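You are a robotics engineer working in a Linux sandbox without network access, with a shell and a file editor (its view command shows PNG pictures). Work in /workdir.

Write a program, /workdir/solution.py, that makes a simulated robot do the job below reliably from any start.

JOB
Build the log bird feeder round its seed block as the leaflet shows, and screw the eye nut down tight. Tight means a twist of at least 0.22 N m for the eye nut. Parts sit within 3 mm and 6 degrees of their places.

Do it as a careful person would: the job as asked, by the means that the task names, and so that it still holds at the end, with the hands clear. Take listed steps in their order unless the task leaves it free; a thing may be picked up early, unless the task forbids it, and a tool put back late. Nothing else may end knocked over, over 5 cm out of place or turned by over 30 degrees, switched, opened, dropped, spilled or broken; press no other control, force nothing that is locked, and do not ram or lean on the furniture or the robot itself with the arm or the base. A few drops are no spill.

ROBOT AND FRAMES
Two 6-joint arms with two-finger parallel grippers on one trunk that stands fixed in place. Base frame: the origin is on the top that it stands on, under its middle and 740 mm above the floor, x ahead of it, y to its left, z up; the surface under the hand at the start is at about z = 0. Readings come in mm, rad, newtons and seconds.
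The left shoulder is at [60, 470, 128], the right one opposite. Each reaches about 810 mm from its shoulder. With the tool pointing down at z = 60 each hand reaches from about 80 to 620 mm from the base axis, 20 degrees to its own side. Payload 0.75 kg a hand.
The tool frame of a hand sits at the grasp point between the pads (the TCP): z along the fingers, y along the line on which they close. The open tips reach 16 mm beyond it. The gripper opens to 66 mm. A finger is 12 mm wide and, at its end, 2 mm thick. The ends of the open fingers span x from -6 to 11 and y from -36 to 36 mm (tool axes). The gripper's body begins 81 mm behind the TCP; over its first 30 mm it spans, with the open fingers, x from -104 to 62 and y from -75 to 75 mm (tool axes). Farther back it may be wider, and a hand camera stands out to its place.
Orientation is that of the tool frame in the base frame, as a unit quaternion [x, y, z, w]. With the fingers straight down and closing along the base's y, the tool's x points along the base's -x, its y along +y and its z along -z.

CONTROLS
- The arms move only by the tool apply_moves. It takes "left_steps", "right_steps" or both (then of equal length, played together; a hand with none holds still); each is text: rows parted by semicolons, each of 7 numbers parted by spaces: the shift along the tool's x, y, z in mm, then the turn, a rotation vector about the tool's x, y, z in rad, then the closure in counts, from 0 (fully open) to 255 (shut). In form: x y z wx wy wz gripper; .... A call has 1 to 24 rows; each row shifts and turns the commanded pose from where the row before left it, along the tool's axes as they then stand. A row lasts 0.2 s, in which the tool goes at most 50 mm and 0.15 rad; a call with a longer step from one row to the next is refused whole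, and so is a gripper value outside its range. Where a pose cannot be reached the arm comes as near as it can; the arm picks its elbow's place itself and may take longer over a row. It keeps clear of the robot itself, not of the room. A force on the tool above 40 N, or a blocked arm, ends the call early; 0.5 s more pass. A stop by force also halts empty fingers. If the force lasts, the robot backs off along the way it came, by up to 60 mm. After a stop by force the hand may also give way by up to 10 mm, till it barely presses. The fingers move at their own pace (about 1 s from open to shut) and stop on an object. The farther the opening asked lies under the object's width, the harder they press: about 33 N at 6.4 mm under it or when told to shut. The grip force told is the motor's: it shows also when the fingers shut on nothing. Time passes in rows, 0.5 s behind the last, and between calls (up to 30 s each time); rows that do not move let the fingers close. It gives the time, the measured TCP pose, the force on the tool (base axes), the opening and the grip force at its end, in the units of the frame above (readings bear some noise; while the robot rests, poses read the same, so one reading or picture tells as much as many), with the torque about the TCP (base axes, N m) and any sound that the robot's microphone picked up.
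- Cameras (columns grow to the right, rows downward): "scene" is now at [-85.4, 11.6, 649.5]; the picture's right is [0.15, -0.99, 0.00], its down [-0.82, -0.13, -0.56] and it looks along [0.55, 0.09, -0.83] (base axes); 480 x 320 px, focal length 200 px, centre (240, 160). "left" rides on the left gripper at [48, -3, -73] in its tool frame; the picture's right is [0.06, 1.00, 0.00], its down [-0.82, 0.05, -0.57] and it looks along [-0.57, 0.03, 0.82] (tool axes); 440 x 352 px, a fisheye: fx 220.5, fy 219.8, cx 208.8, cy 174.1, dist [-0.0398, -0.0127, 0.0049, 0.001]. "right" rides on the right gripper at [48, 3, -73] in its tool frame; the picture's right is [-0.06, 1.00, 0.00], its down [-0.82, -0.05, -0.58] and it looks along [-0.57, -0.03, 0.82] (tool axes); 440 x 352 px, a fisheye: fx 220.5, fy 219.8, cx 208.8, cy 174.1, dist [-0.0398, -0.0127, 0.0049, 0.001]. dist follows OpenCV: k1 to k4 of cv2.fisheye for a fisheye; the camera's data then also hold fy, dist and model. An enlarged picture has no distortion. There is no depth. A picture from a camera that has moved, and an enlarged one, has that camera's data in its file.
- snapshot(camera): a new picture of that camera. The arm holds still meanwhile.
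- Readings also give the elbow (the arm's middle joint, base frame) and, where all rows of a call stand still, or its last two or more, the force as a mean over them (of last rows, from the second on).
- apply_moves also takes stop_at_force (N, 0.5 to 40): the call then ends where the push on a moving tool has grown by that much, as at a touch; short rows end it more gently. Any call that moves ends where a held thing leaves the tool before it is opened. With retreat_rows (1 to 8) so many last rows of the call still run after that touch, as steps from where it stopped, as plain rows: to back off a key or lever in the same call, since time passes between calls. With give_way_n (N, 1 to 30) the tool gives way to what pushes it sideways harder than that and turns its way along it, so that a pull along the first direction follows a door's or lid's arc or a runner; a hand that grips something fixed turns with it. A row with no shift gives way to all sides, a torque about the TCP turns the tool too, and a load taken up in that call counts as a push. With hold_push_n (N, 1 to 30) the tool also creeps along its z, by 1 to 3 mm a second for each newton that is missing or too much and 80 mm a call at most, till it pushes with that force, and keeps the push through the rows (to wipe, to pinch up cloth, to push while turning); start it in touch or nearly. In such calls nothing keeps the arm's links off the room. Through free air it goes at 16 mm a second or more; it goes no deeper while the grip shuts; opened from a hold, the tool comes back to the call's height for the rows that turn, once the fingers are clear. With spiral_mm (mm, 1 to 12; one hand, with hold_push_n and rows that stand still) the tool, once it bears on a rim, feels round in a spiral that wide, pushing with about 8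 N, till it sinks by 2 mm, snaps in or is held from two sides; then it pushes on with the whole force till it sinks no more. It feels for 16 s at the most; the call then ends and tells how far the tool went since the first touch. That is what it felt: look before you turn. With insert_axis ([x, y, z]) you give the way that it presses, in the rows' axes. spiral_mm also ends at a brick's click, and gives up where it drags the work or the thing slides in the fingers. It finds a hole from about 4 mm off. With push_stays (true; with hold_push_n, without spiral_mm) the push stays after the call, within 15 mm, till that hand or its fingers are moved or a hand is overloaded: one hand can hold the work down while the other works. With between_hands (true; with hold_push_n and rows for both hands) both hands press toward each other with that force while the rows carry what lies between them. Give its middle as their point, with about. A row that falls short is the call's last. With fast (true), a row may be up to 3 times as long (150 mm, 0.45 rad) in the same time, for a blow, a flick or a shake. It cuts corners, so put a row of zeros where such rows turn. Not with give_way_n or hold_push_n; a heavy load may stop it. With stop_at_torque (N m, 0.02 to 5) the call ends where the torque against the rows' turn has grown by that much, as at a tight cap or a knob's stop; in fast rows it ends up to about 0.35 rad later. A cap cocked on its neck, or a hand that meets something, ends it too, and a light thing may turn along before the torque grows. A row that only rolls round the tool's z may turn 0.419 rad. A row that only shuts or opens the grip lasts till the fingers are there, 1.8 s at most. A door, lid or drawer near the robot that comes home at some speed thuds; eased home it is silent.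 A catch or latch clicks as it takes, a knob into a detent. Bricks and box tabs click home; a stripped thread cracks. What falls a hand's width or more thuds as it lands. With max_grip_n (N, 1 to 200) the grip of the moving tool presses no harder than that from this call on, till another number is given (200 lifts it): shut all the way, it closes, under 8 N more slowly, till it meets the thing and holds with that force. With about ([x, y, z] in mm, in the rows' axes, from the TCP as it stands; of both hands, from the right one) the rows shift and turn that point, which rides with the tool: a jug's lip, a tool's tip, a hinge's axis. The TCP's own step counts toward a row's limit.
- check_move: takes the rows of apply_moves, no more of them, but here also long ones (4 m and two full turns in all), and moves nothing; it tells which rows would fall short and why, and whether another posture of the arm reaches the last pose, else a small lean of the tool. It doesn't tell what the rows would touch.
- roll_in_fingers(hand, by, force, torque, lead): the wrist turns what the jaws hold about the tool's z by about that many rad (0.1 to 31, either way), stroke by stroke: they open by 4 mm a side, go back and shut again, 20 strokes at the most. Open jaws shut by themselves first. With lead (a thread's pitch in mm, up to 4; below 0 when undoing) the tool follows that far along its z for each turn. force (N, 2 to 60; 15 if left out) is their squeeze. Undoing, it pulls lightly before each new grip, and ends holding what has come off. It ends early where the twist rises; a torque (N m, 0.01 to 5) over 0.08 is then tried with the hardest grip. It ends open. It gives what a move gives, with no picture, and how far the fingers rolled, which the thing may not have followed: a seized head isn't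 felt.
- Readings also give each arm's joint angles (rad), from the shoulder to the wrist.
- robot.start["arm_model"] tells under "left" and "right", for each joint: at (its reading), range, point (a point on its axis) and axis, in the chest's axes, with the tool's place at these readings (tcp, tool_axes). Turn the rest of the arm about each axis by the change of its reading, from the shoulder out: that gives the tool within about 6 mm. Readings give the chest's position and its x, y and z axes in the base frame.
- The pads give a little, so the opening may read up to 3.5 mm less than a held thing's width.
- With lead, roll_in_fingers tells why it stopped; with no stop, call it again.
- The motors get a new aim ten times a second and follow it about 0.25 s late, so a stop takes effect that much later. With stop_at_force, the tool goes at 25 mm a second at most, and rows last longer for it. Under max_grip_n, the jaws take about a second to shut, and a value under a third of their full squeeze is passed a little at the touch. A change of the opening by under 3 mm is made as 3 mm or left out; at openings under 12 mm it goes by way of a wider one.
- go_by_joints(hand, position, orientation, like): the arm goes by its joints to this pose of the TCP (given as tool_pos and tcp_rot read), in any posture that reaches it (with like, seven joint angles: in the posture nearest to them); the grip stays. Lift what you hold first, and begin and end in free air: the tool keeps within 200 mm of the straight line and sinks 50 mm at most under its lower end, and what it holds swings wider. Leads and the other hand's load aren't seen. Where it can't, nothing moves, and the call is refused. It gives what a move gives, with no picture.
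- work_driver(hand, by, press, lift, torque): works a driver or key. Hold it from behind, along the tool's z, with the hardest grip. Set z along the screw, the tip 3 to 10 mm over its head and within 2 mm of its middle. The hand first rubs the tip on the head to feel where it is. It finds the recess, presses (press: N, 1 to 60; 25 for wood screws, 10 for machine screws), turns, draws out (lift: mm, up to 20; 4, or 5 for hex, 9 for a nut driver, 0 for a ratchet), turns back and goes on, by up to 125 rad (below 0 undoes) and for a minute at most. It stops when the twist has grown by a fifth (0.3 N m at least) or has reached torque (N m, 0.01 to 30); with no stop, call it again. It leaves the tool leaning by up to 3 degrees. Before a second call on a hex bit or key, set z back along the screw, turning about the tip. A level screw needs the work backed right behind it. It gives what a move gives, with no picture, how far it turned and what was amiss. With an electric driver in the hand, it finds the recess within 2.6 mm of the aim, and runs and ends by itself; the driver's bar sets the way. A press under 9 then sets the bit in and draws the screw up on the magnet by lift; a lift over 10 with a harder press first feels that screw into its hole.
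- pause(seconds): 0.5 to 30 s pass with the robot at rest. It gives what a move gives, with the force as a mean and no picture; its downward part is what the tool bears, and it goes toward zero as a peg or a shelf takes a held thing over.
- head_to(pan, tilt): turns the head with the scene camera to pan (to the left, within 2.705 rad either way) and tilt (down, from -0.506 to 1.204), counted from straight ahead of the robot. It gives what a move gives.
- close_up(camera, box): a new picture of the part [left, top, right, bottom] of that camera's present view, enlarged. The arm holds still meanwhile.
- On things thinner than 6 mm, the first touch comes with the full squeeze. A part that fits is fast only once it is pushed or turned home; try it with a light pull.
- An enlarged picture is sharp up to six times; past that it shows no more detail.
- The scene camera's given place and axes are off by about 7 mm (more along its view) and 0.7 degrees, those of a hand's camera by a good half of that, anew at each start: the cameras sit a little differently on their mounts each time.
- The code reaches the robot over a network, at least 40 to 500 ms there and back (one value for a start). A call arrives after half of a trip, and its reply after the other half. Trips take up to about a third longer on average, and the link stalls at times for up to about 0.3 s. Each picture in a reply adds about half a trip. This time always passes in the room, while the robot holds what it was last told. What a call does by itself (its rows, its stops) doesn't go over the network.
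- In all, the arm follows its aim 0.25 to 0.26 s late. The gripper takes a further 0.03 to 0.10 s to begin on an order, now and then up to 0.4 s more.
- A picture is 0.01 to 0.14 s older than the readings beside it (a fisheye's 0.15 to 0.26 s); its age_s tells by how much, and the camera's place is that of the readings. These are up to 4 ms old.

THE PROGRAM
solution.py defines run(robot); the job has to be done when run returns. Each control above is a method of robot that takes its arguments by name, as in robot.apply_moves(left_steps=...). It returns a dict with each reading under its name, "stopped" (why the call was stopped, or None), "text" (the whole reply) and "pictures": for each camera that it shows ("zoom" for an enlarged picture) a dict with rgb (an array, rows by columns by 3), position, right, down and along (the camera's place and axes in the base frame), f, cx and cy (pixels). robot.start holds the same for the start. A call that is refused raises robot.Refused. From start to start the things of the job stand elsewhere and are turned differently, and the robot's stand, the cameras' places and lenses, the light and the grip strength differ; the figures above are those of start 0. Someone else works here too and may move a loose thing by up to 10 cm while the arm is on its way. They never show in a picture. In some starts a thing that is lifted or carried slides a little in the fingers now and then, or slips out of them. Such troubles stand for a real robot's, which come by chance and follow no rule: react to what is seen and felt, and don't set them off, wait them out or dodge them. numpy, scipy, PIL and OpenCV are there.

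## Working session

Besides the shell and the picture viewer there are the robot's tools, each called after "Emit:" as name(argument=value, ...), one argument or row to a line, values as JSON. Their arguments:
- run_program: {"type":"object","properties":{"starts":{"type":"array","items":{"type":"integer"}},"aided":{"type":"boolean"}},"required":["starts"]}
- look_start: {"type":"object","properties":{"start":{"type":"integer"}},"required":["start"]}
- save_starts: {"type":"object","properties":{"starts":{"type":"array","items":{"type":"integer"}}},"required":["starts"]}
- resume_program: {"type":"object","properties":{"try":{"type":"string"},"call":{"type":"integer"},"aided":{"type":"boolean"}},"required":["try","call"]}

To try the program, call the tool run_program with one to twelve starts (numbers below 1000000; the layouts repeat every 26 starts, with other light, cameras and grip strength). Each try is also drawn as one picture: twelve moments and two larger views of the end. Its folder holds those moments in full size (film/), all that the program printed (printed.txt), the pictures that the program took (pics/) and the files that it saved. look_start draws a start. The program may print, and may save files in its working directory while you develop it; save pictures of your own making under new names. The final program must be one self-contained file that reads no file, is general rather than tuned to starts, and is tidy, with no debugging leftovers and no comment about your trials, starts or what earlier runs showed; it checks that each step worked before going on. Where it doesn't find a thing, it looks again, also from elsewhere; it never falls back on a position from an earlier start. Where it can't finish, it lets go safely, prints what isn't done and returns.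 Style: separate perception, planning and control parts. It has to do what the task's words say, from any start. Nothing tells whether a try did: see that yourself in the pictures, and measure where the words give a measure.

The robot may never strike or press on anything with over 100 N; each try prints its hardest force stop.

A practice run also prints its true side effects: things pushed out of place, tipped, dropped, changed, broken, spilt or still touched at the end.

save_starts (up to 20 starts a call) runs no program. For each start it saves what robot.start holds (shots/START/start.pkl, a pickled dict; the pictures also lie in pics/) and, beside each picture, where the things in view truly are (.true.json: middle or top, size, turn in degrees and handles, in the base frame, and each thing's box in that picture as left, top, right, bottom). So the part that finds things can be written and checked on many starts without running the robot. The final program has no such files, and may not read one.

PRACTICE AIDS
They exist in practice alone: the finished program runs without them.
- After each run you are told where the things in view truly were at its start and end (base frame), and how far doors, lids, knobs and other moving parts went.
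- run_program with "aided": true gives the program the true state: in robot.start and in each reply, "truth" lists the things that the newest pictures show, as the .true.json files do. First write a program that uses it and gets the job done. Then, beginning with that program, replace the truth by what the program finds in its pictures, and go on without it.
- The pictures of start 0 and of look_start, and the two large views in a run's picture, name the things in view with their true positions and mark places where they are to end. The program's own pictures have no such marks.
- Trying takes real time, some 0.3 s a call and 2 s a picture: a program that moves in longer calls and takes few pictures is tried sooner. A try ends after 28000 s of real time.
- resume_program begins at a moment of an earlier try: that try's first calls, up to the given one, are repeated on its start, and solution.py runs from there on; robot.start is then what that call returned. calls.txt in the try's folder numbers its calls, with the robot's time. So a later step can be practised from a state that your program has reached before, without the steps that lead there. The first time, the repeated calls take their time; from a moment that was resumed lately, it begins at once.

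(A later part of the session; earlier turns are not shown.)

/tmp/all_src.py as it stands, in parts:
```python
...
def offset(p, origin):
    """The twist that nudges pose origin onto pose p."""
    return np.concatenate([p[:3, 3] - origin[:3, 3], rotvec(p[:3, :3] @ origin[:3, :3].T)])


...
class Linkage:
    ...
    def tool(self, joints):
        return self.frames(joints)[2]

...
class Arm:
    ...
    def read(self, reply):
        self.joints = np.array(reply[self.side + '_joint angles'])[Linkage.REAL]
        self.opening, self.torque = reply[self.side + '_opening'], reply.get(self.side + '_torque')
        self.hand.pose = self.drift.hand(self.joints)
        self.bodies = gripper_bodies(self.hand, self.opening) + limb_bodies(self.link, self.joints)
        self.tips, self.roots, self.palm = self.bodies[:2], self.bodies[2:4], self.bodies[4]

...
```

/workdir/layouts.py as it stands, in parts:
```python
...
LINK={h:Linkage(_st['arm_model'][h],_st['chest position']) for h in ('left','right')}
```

View /workdir/m.png

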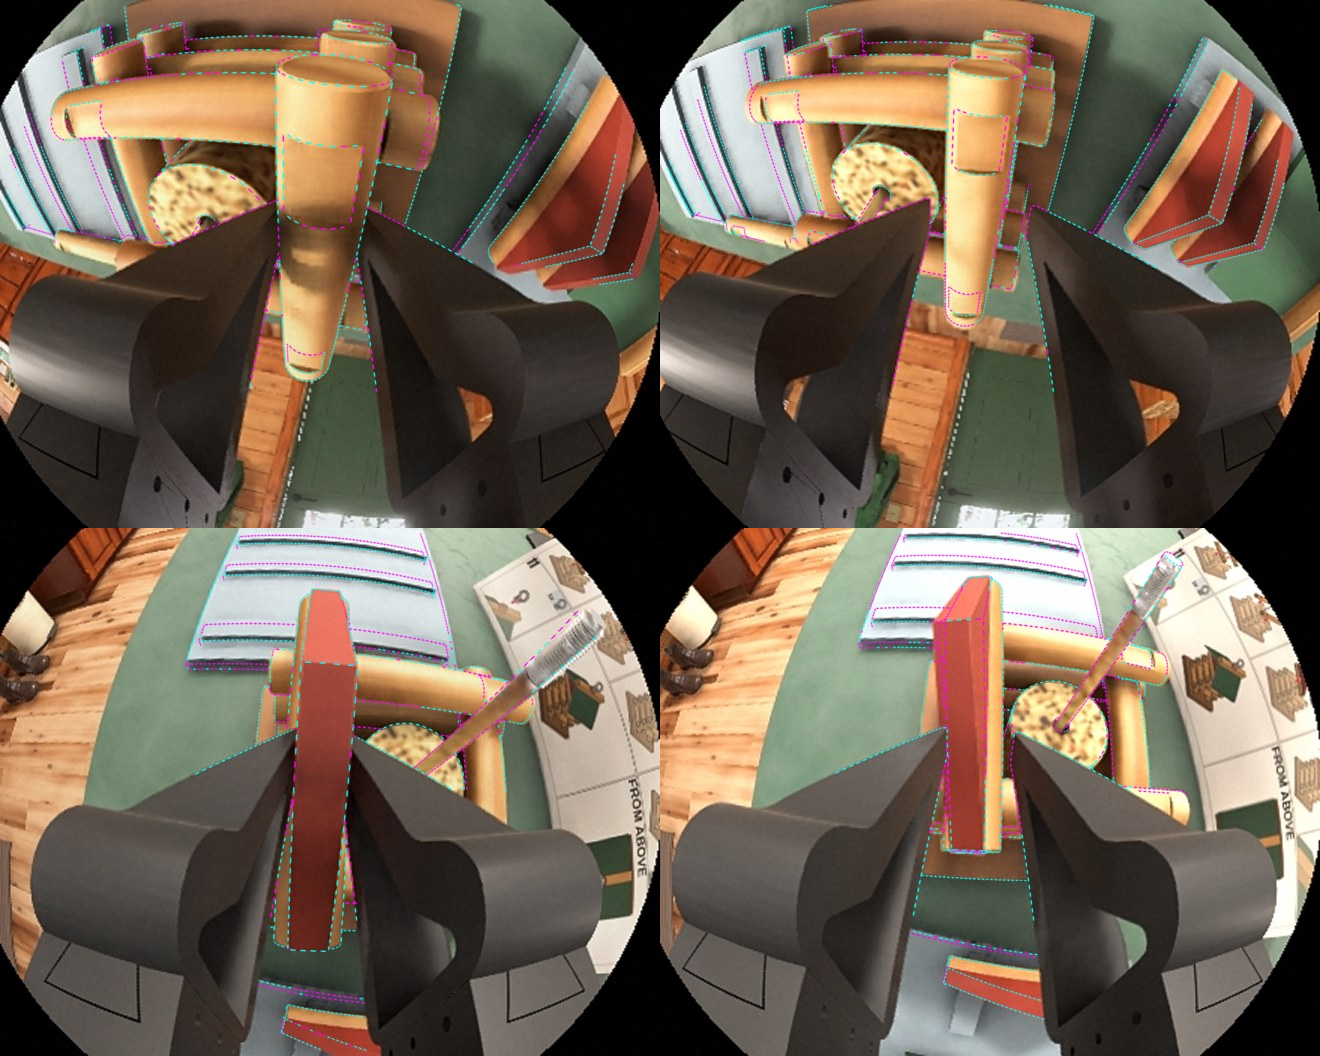

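```bash
cd /workdir && R=runs/021_start12; sed -n 84,107p $R/printed.txt | cut -c1-190; python3 - <<'E'
import cv2,numpy as np
R='/workdir/runs/021_start12/'
ims=[cv2.imread(R+f'L0{n}_0.jpg')[0:400,0:660] for n in (53,54,55,59,60,67)]
cv2.imwrite('/workdir/m.png',np.vstack([np.hstack(ims[i:i+2]) for i in (0,2,4)]))
E
```

```text
    seated [  0.6 461.3] [ 0.3  0.3  0.5 -0.2 -0.3 -0.1]
CP 213 t 369 real 476
log cost 2.8 right [ 439.1 -186.2   25.7  -90.1    0.2    1. ] [ 440.2 -216.9   33.    84.3  -31.8 -169.4]
  L46 c218 r share 0.70 0.94 hand [ 0.3  0.2  0.3  0.2 -0.1  0.1] floor [0. 0. 0.]
  L47 c220 r share 0.73 0.95 hand [-0.1 -0.3 -0.5 -0.  -0.  -0.1] floor [-0.1  0.2 -0.1]
  grip right 20.7 18.1
  L48 c229 r share 0.73 0.64 hand [-0.3  0.1 -0.4 -0.1 -0.2  0.1] held [-0.5  0.5 -0.1  0.1  0.3 -0.5] floor [-0.2 -0.6  0.1]
  L49 c231 r share 0.75 0.63 hand [ 0.4 -0.1  0.3 -0.  -0.1 -0. ] held [-0.1  0.  -0.  -0.1  0.1 -0.1] floor [-0.4 -0.1 -0.1]
    align [[0.9, -0.3, 8.9], [0.9, -0.5, 8.5]]
  L50 c235 r share 0.79 0.76 hand [ 0.1  0.1 -0.4  0.1  0.1  0. ] floor [0.4 0.3 0.2]
    seated [  0.8 420.8] [-1.  -0.1  0.5  0.3 -0.5  0.2]
CP 235 t 417 real 533
log cost 2.6 right [ 570.3 -339.5   25.7  -90.1    0.2    1.8] [ 570.  -371.    32.    91.3  -39.2  177.7]
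  L51 c239 r share 0.82 0.86 hand [ 0.8  0.2 -0.5  0.1  0.1 -0.1] floor [0. 0. 0.]
  grip right 20.7 18.3
  L52 c245 r share 0.65 0.59 hand [0.2 0.2 0.8 0.2 0.1 0. ] held [ 0.1 -0.5  1.1  0.   0.3  0.4] floor [-1.1  0.2 -0.3]
  L53 c247 r share 0.64 0.56 hand [-0.2 -0.2 -0.4 -0.1  0.   0. ] held [ 0.  -0.   0.   0.2 -0.1  0.2] floor [-0.3  0.2 -0.1]
    align [[-0.6, 0.5, 7.4], [-0.3, 0.5, 7.0]]
  L54 c251 r share 0.68 0.73 hand [-0.3  0.4  0.2  0.1 -0.1 -0. ] floor [ 0.2 -0.5 -0.2]
    seated [  0.7 455.4] [ 0.6  0.1  1.2  0.3  0.7 -0. ]
CP 251 t 450 real 573
log cost 2.2 right [ 571.8 -186.8   25.4  -93.    -2.1    0.2] [ 568.7 -214.3   36.    89.7  -12.7  169.6]
  L55 c254 r share 0.82 0.94 hand [ 0.6 -0.6  0.2  0.1 -0.  -0.2] floor [0. 0. 0.]
  L56 c256 r share 0.84 0.94 hand [ 0.2 -0.   0.3 -0.  -0.   0. ] floor [0. 0. 0.]
```

View /workdir/m.png

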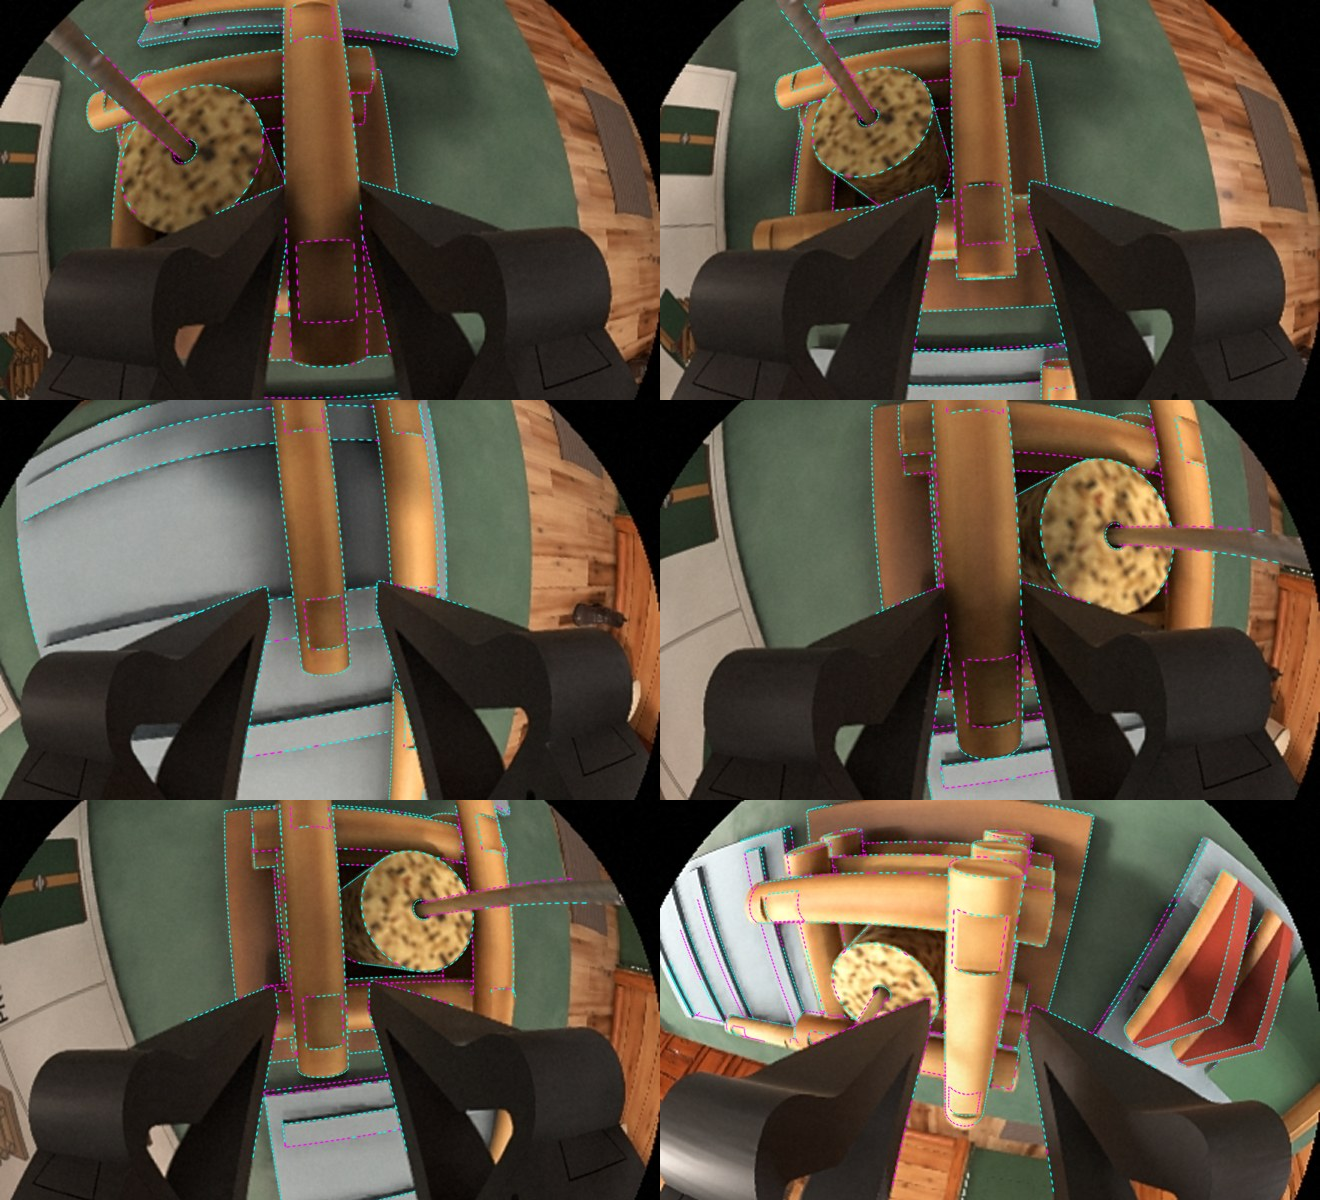

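```bash
cd /workdir && cat > exp/tell.py <<'E'
def run(robot):
    T={}
    for c in ('scene','left'):
        r=robot.snapshot(camera=c)
        for t in r['truth']: T[(t['name'],tuple(t['centre']))]=t
    for t in sorted(T.values(),key=lambda t:t['centre'][2]):
        if t['name'] in('notched log','feeder floor'): print(t['name'][:3],t['centre'],t['yaw'],t.get('tilt'),t.get('size'))
    print(t)
E
cp exp/tell.py solution.py
```

```text
(no output)
```

Emit:
resume_program(
  try="021_start12",
  call=307,
  aided=true,
)

```text
start 12: the program ran to its end; ended at 553 s after 2 calls; force stops 0; side effects: none; picture: runs/039_start12/film.png
truly, at the start (base frame, mm): feeder floor middle [469.0, 0.0, 103.0], turned 91.0 degrees; notched log middle [598.0, -336.0, 26.0], turned 90.0 degrees; notched log middle [598.0, -184.0, 26.0], turned 90.0 degrees; notched log middle [554.0, -336.0, 26.0], turned 90.0 degrees; notched log middle [554.0, -184.0, 26.0], turned 90.0 degrees; notched log middle [510.0, -336.0, 26.0], turned 90.0 degrees; notched log middle [510.0, -184.0, 26.0], turned 90.0 degrees; notched log middle [466.0, -336.0, 26.0], turned 90.0 degrees; notched log middle [466.0, -184.0, 26.0], turned 90.0 degrees; notched log middle [422.0, -336.0, 26.0], turned 90.0 degrees; notched log middle [422.0, -184.0, 26.0], turned 90.0 degrees; seed block middle [586.0, 162.0, 49.0], turned 81.0 degrees; gable middle [452.0, 162.0, 46.0], turned 171.0 degrees; gable middle [458.0, 205.0, 46.0], turned 171.0 degrees; feeder roof middle [483.0, 341.0, 48.0], turned 81.0 degrees; copper collar middle [599.0, 251.0, 16.0], turned 81.0 degrees
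truly, at the end (base frame, mm): feeder floor middle [469.0, 0.0, 103.0], turned 91.0 degrees; notched log middle [470.0, 44.0, 100.0], turned -180.0 degrees; notched log middle [598.0, -184.0, 26.0], turned 90.0 degrees; notched log middle [514.0, 1.0, 83.0], turned 90.0 degrees; notched log middle [424.0, -1.0, 83.0], turned 90.0 degrees; notched log middle [469.0, 45.0, 67.0], turned 1.0 degrees; notched log middle [424.0, 0.0, 51.0], turned 91.0 degrees; notched log middle [514.0, 1.0, 51.0], turned 90.0 degrees; notched log middle [468.0, 45.0, 35.0], turned 1.0 degrees; notched log middle [469.0, -45.0, 35.0], turned -179.0 degrees; notched log middle [469.0, -44.0, 67.0], turned 1.0 degrees; seed block middle [468.0, 0.0, 53.0], turned 33.0 degrees; gable middle [452.0, 162.0, 46.0], turned 171.0 degrees; gable middle [458.0, 205.0, 46.0], turned 171.0 degrees; feeder roof middle [483.0, 341.0, 48.0], turned 81.0 degrees; copper collar middle [599.0, 251.0, 16.0], turned 81.0 degrees
not [598.0, -184.0, 26.0] 90.0 0 [135.0, 22.0, 22.0]
not [468.0, 45.0, 35.0] 1.0 180 [135.0, 22.0, 22.0]
not [469.0, -45.0, 35.0] -179.0 0 [135.0, 22.0, 22.0]
not [424.0, 0.0, 51.0] 91.0 0 [135.0, 22.0, 22.0]
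not [514.0, 1.0, 51.0] 90.0 0 [135.0, 22.0, 22.0]
not [469.0, 45.0, 67.0] 1.0 180 [135.0, 22.0, 22.0]
not [469.0, -44.0, 67.0] 1.0 0 [135.0, 22.0, 22.0]
not [514.0, 1.0, 83.0] 90.0 0 [135.0, 22.0, 22.0]
not [424.0, -1.0, 83.0] 90.0 0 [135.0, 22.0, 22.0]
not [470.0, 44.0, 100.0] -180.0 168 [135.0, 22.0, 22.0]
fee [469.0, 0.0, 103.0] 91.0 0 [170.0, 170.0, 206.0]
{'name': 'feeder floor', 'centre': [469.0, 0.0, 103.0], 'size': [170.0, 170.0, 206.0], 'yaw': 91.0, 'tilt': 0, 'foot_top_z': [0.0, 206.0]}
```

Emit:
resume_program(
  try="021_start12",
  call=304,
  aided=true,
)

```text
start 12: the program ran to its end; ended at 550 s after 2 calls; force stops 0; side effects: lf log0 is still touched; picture: runs/040_start12/film.png
truly, at the start (base frame, mm): feeder floor middle [469.0, 0.0, 103.0], turned 91.0 degrees; notched log middle [598.0, -336.0, 26.0], turned 90.0 degrees; notched log middle [598.0, -184.0, 26.0], turned 90.0 degrees; notched log middle [554.0, -336.0, 26.0], turned 90.0 degrees; notched log middle [554.0, -184.0, 26.0], turned 90.0 degrees; notched log middle [510.0, -336.0, 26.0], turned 90.0 degrees; notched log middle [510.0, -184.0, 26.0], turned 90.0 degrees; notched log middle [466.0, -336.0, 26.0], turned 90.0 degrees; notched log middle [466.0, -184.0, 26.0], turned 90.0 degrees; notched log middle [422.0, -336.0, 26.0], turned 90.0 degrees; notched log middle [422.0, -184.0, 26.0], turned 90.0 degrees; seed block middle [586.0, 162.0, 49.0], turned 81.0 degrees; gable middle [452.0, 162.0, 46.0], turned 171.0 degrees; gable middle [458.0, 205.0, 46.0], turned 171.0 degrees; feeder roof middle [483.0, 341.0, 48.0], turned 81.0 degrees; copper collar middle [599.0, 251.0, 16.0], turned 81.0 degrees
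truly, at the end (base frame, mm): feeder floor middle [469.0, 0.0, 103.0], turned 91.0 degrees; notched log middle [471.0, 43.0, 101.0], turned -179.0 degrees; notched log middle [598.0, -184.0, 26.0], turned 90.0 degrees; notched log middle [514.0, 1.0, 83.0], turned 90.0 degrees; notched log middle [424.0, -1.0, 83.0], turned 90.0 degrees; notched log middle [469.0, 45.0, 67.0], turned 1.0 degrees; notched log middle [424.0, 0.0, 51.0], turned 91.0 degrees; notched log middle [514.0, 1.0, 51.0], turned 90.0 degrees; notched log middle [468.0, 45.0, 35.0], turned 1.0 degrees; notched log middle [469.0, -45.0, 35.0], turned -179.0 degrees; notched log middle [469.0, -44.0, 67.0], turned 1.0 degrees; seed block middle [468.0, 0.0, 53.0], turned 33.0 degrees; gable middle [452.0, 162.0, 46.0], turned 171.0 degrees; gable middle [458.0, 205.0, 46.0], turned 171.0 degrees; feeder roof middle [483.0, 341.0, 48.0], turned 81.0 degrees; copper collar middle [599.0, 251.0, 16.0], turned 81.0 degrees
not [598.0, -184.0, 26.0] 90.0 0 [135.0, 22.0, 22.0]
not [468.0, 45.0, 35.0] 1.0 180 [135.0, 22.0, 22.0]
not [469.0, -45.0, 35.0] -179.0 0 [135.0, 22.0, 22.0]
not [424.0, 0.0, 51.0] 91.0 0 [135.0, 22.0, 22.0]
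not [514.0, 1.0, 51.0] 90.0 0 [135.0, 22.0, 22.0]
not [469.0, 45.0, 67.0] 1.0 180 [135.0, 22.0, 22.0]
not [469.0, -44.0, 67.0] 1.0 0 [135.0, 22.0, 22.0]
not [514.0, 1.0, 83.0] 90.0 0 [135.0, 22.0, 22.0]
not [424.0, -1.0, 83.0] 90.0 0 [135.0, 22.0, 22.0]
not [470.0, 43.0, 101.0] -179.0 179 [135.0, 22.0, 22.0]
not [471.0, 43.0, 101.0] -179.0 179 [135.0, 22.0, 22.0]
fee [469.0, 0.0, 103.0] 91.0 0 [170.0, 170.0, 206.0]
{'name': 'feeder floor', 'centre': [469.0, 0.0, 103.0], 'size': [170.0, 170.0, 206.0], 'yaw': 91.0, 'tilt': 0, 'foot_top_z': [0.0, 206.0]}
```

```bash
cd /workdir && cat > t25.py <<'E'
from layouts import *
import re
for s in (1,9,12):
    JL=pickle.load(open(f'runs/021_start{s}/joints.pkl','rb'))
    L=open(f'runs/021_start{s}/printed.txt').read().split('\n')
    by={j[4]:j for j in JL}
    for i,l in enumerate(L):
        if l.startswith('    seated') and L[i-2].startswith('    align'):
            c=int(re.search(r'c(\d+)',L[i-3]).group(1))+1
            j=by.get(c)
            if j is None: continue
            a,b=LINK[j[0]].tool(j[1]),LINK[j[0]].tool(j[3])
            e=np.mean(eval(L[i-2][10:]),axis=0)
            print(s,c,j[0][0],e,'move',offset(b,a)*[1,1,1,57,57,57],'->',e+offset(b,a)[:3],L[i][10:])
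E
python3 t25.py
```

```text
1 85 r [0.55 0.4  6.4 ] move [ 0.63 -0.94 -5.46 -0.12 -0.41  0.28] -> [ 1.18 -0.54  0.94]  [  0.8 354.4] [-0.5  0.2 -0.1 -0.3  0.   0. ]
1 106 r [0.3  0.75 8.25] move [-0.01 -1.24 -8.14  0.36 -0.21 -0.21] -> [ 0.29 -0.49  0.11]  [  0.8 450.8] [ 0.7  0.1 -0.3  0.3  0.9 -0.2]
1 129 r [ 0.15 -0.25  8.05] move [ 0.17  0.3  -7.43  0.21 -0.02 -0.29] -> [0.32 0.05 0.62]  [  0.8 474.2] [ 0.1  0.2 -0.1 -0.7  0.3 -0.4]
1 150 r [-0.8  -0.4   7.35] move [ 1.86  1.27 -5.55  0.23 -0.73 -0.21] -> [1.06 0.87 1.8 ]  [  0.7 447.6] [-0.2  1.1 -0.1  0.4  0.5  0.2]
1 171 r [0.6  0.45 7.85] move [-0.07 -1.41 -7.05 -0.19 -0.04 -0.22] -> [ 0.53 -0.96  0.8 ]  [  0.9 436.4] [ 0.5 -0.1  0.7 -0.1 -0.7 -0.1]
1 188 r [ 0.15 -0.7   6.6 ] move [ 0.14  1.28 -5.44  0.04 -0.08  0.47] -> [0.29 0.58 1.16]  [  0.8 443.3] [-0.3  0.5 -0.6  1.2  1.  -0.4]
1 209 r [-0.25 -0.6   7.15] move [ 0.37  0.89 -6.    0.54 -0.18  0.16] -> [0.12 0.29 1.15]  [  0.8 483.5] [-0.3 -0.3  0.6 -1.1  0.6 -0.4]
1 234 r [ 0.2  -0.35  7.85] move [ 0.22  0.11 -6.49  0.08 -0.08 -0.05] -> [ 0.42 -0.24  1.36]  [  0.8 456. ] [ 0.1  0.8  0.1 -0.2  0.6 -0.2]
1 258 r [-0.25  0.1   7.9 ] move [ 0.58 -0.2  -5.64  0.13  0.07  0.01] -> [ 0.33 -0.1   2.26]  [  0.8 469.6] [-0.3 -0.4  1.4  0.4  0.5  0. ]
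1 281 r [-0.1 -0.5  8.4] move [ 0.18 -0.13 -8.1  -0.22 -0.06  0.16] -> [ 0.08 -0.63  0.3 ]  [  0.8 496.3] [ 0.7 -2.   1.5  0.7 -0.6  0.3]
1 308 l [ 0.55 -0.2   8.75] move [-0.64 -0.2  -8.28 -0.02  0.25 -0.03] -> [-0.09 -0.4   0.47]  [  0.8 762.4] [-0.1 -0.   0.9 -0.   0.   0.1]
1 334 l [ 0.2  -0.1   7.75] move [-0.74 -0.32 -6.74 -0.1   0.21 -0.05] -> [-0.54 -0.42  1.01]  [  0.9 757.7] [ 0.5  0.2  0.3 -0.4  0.3 -0.2]
9 85 r [0.5  0.05 9.1 ] move [-0.29  0.37 -8.38 -0.37 -0.35  0.57] -> [0.21 0.42 0.72]  [  0.8 353.3] [-0.   0.8  0.2 -0.1  0.1  0.2]
9 114 r [-0.1   0.2   6.95] move [-0.85 -0.4  -7.99 -0.23 -0.89  0.53] -> [-0.95 -0.2  -1.04]  [  0.8 297.2] [-0.6  0.1 -0.9  0.1 -0.8  0.1]
9 132 r [-0.5 -0.4  6.9] move [ 1.34  0.58 -5.74  0.02 -0.27  0.21] -> [0.84 0.18 1.16]  [  0.7 424.7] [ 0.3  0.4 -0.4 -1.1  0.4  0. ]
9 154 r [-0.05  0.1   7.55] move [ 0.69  0.19 -6.22  0.21 -0.43  0.06] -> [0.64 0.29 1.33]  [  0.9 455.9] [ 0.4  0.8 -0.   0.3  0.6  0.2]
9 179 r [-0.6  -0.3   7.45] move [ 1.35  1.73 -6.32 -0.3  -0.59 -0.14] -> [0.75 1.43 1.13]  [  0.9 451.6] [-0.4 -0.2  0.6  0.2 -0.1 -0.2]
9 198 r [0.4  0.3  6.25] move [ 0.21  0.58 -5.65  0.56 -0.39  0.47] -> [0.61 0.88 0.6 ]  [  0.8 408.3] [-0.5  0.1  1.2 -0.4  0.8  0.2]
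9 217 r [-0.1  -0.1   7.85] move [-0.7   1.11 -6.76  0.16 -0.35  0.06] -> [-0.8   1.01  1.09]  [  0.7 446.3] [-0.5  0.4 -0.2  0.4  0.5 -0.2]
9 237 r [ 0.15 -0.4   8.05] move [ 0.87  0.1  -7.43 -0.06 -0.14 -0.04] -> [ 1.02 -0.3   0.62]  [  0.6 451.9] [ 0.4  1.1 -0.2 -1.   0.3  0.1]
9 258 r [-1.    0.25  6.9 ] move [ 0.83  1.45 -5.58  0.53 -0.94  0.26] -> [-0.17  1.7   1.32]  [  0.8 433.8] [-0.8  1.1  1.5 -0.3 -1.4  0.1]
9 284 r [-0.4   0.65  8.2 ] move [ 0.53 -1.54 -9.14 -0.53 -0.22  0.26] -> [ 0.13 -0.89 -0.94]  [  0.8 463.1] [ 0.2 -0.1 -0.8  0.8  0.1 -0.4]
9 310 l [-0.3 -0.4  8.6] move [ 0.36 -0.53 -7.57 -0.14 -0.33 -0.53] -> [ 0.06 -0.93  1.03]  [  0.9 808.6] [ 0.8  1.2  0.7 -0.3  0.4 -0.3]
9 341 l [ 0.25 -0.2   8.45] move [ 0.92 -0.   -5.8  -0.37 -0.02  0.13] -> [ 1.17 -0.2   2.65]  [  0.8 566.2] [ 0.3  0.8  1.6  0.4 -0.4  0.4]
12 98 r [-0.1   0.6   6.75] move [ 0.94 -0.43 -6.04  0.23 -0.64  0.03] -> [0.84 0.17 0.71]  [  0.8 422.6] [ 0.4 -0.2 -0.   0.1 -0.7 -0.2]
12 135 l [ 0.8 -0.6  9. ] move [-0.99  0.22 -8.64 -0.61 -0.07  0.09] -> [-0.19 -0.38  0.36]  [  0.7 409.6] [ 0.3 -2.4  0.6  0.1  0.8 -0. ]
12 157 r [ 0.15 -0.8   6.7 ] move [ 1.16 -0.26 -3.29  0.09 -0.32 -0.44] -> [ 1.31 -1.06  3.41]  [  0.7 446.6] [ 0.2  0.4  1.1  0.1  0.1 -0.1]
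12 174 r [-0.95 -0.4   7.9 ] move [ 1.28 -0.01 -7.37 -0.37 -0.57  0.06] -> [ 0.33 -0.41  0.53]  [  0.7 421.7] [ 0.2  0.5  0.3 -0.3  0.4  0. ]
12 210 l [ 0.25 -0.75  8.4 ] move [-0.63  0.15 -7.72  0.47  0.42 -0.41] -> [-0.38 -0.6   0.68]  [  0.6 461.3] [ 0.3  0.3  0.5 -0.2 -0.3 -0.1]
12 232 r [ 0.9 -0.4  8.7] move [-0.53  0.64 -7.6   0.41  0.2   0.08] -> [0.37 0.24 1.1 ]  [  0.8 420.8] [-1.  -0.1  0.5  0.3 -0.5  0.2]
12 248 r [-0.45  0.5   7.2 ] move [ 0.37  0.22 -6.34 -0.11 -0.35 -0.25] -> [-0.08  0.72  0.86]  [  0.7 455.4] [ 0.6  0.1  1.2  0.3  0.7 -0. ]
12 271 r [-0.7  0.8  8.3] move [ 1.26 -0.59 -6.5   0.01 -0.08 -0.12] -> [0.56 0.21 1.8 ]  [  0.7 437.9] [-0.2  0.2 -0.1 -0.6 -0.1 -0.3]
12 304 l [ 0.7  -0.4   7.75] move [ 0.08 -0.55 -3.74 -0.12 -0.36  0.09] -> [ 0.78 -0.95  4.01]  [  0.5 469.9] [ 0.  -0.3  3.4 -1.  -2.5 -0.7]
12 324 r [0.1  0.95 8.35] move [-1.12 -0.63 -7.61 -0.12  0.23  0.2 ] -> [-1.02  0.32  0.74]  [  0.8 456.5] [ 0.1 -0.8  0.2  0.2  0.   0.7]
12 349 l [ 0.65 -0.1   8.  ] move [ 0.43 -0.41 -4.16 -0.34 -0.19  0.19] -> [ 1.08 -0.51  3.84]  [  0.5 500.1] [-1.   0.8  3.5 -7.8 -0.4  0.8]
12 372 l [0.35 0.5  8.1 ] move [-0.97 -1.4  -4.89 -0.49 -0.12  0.04] -> [-0.62 -0.9   3.21]  [  0.9 782.9] [-0.  -0.7  2.   0.1  0.6  0.1]
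```

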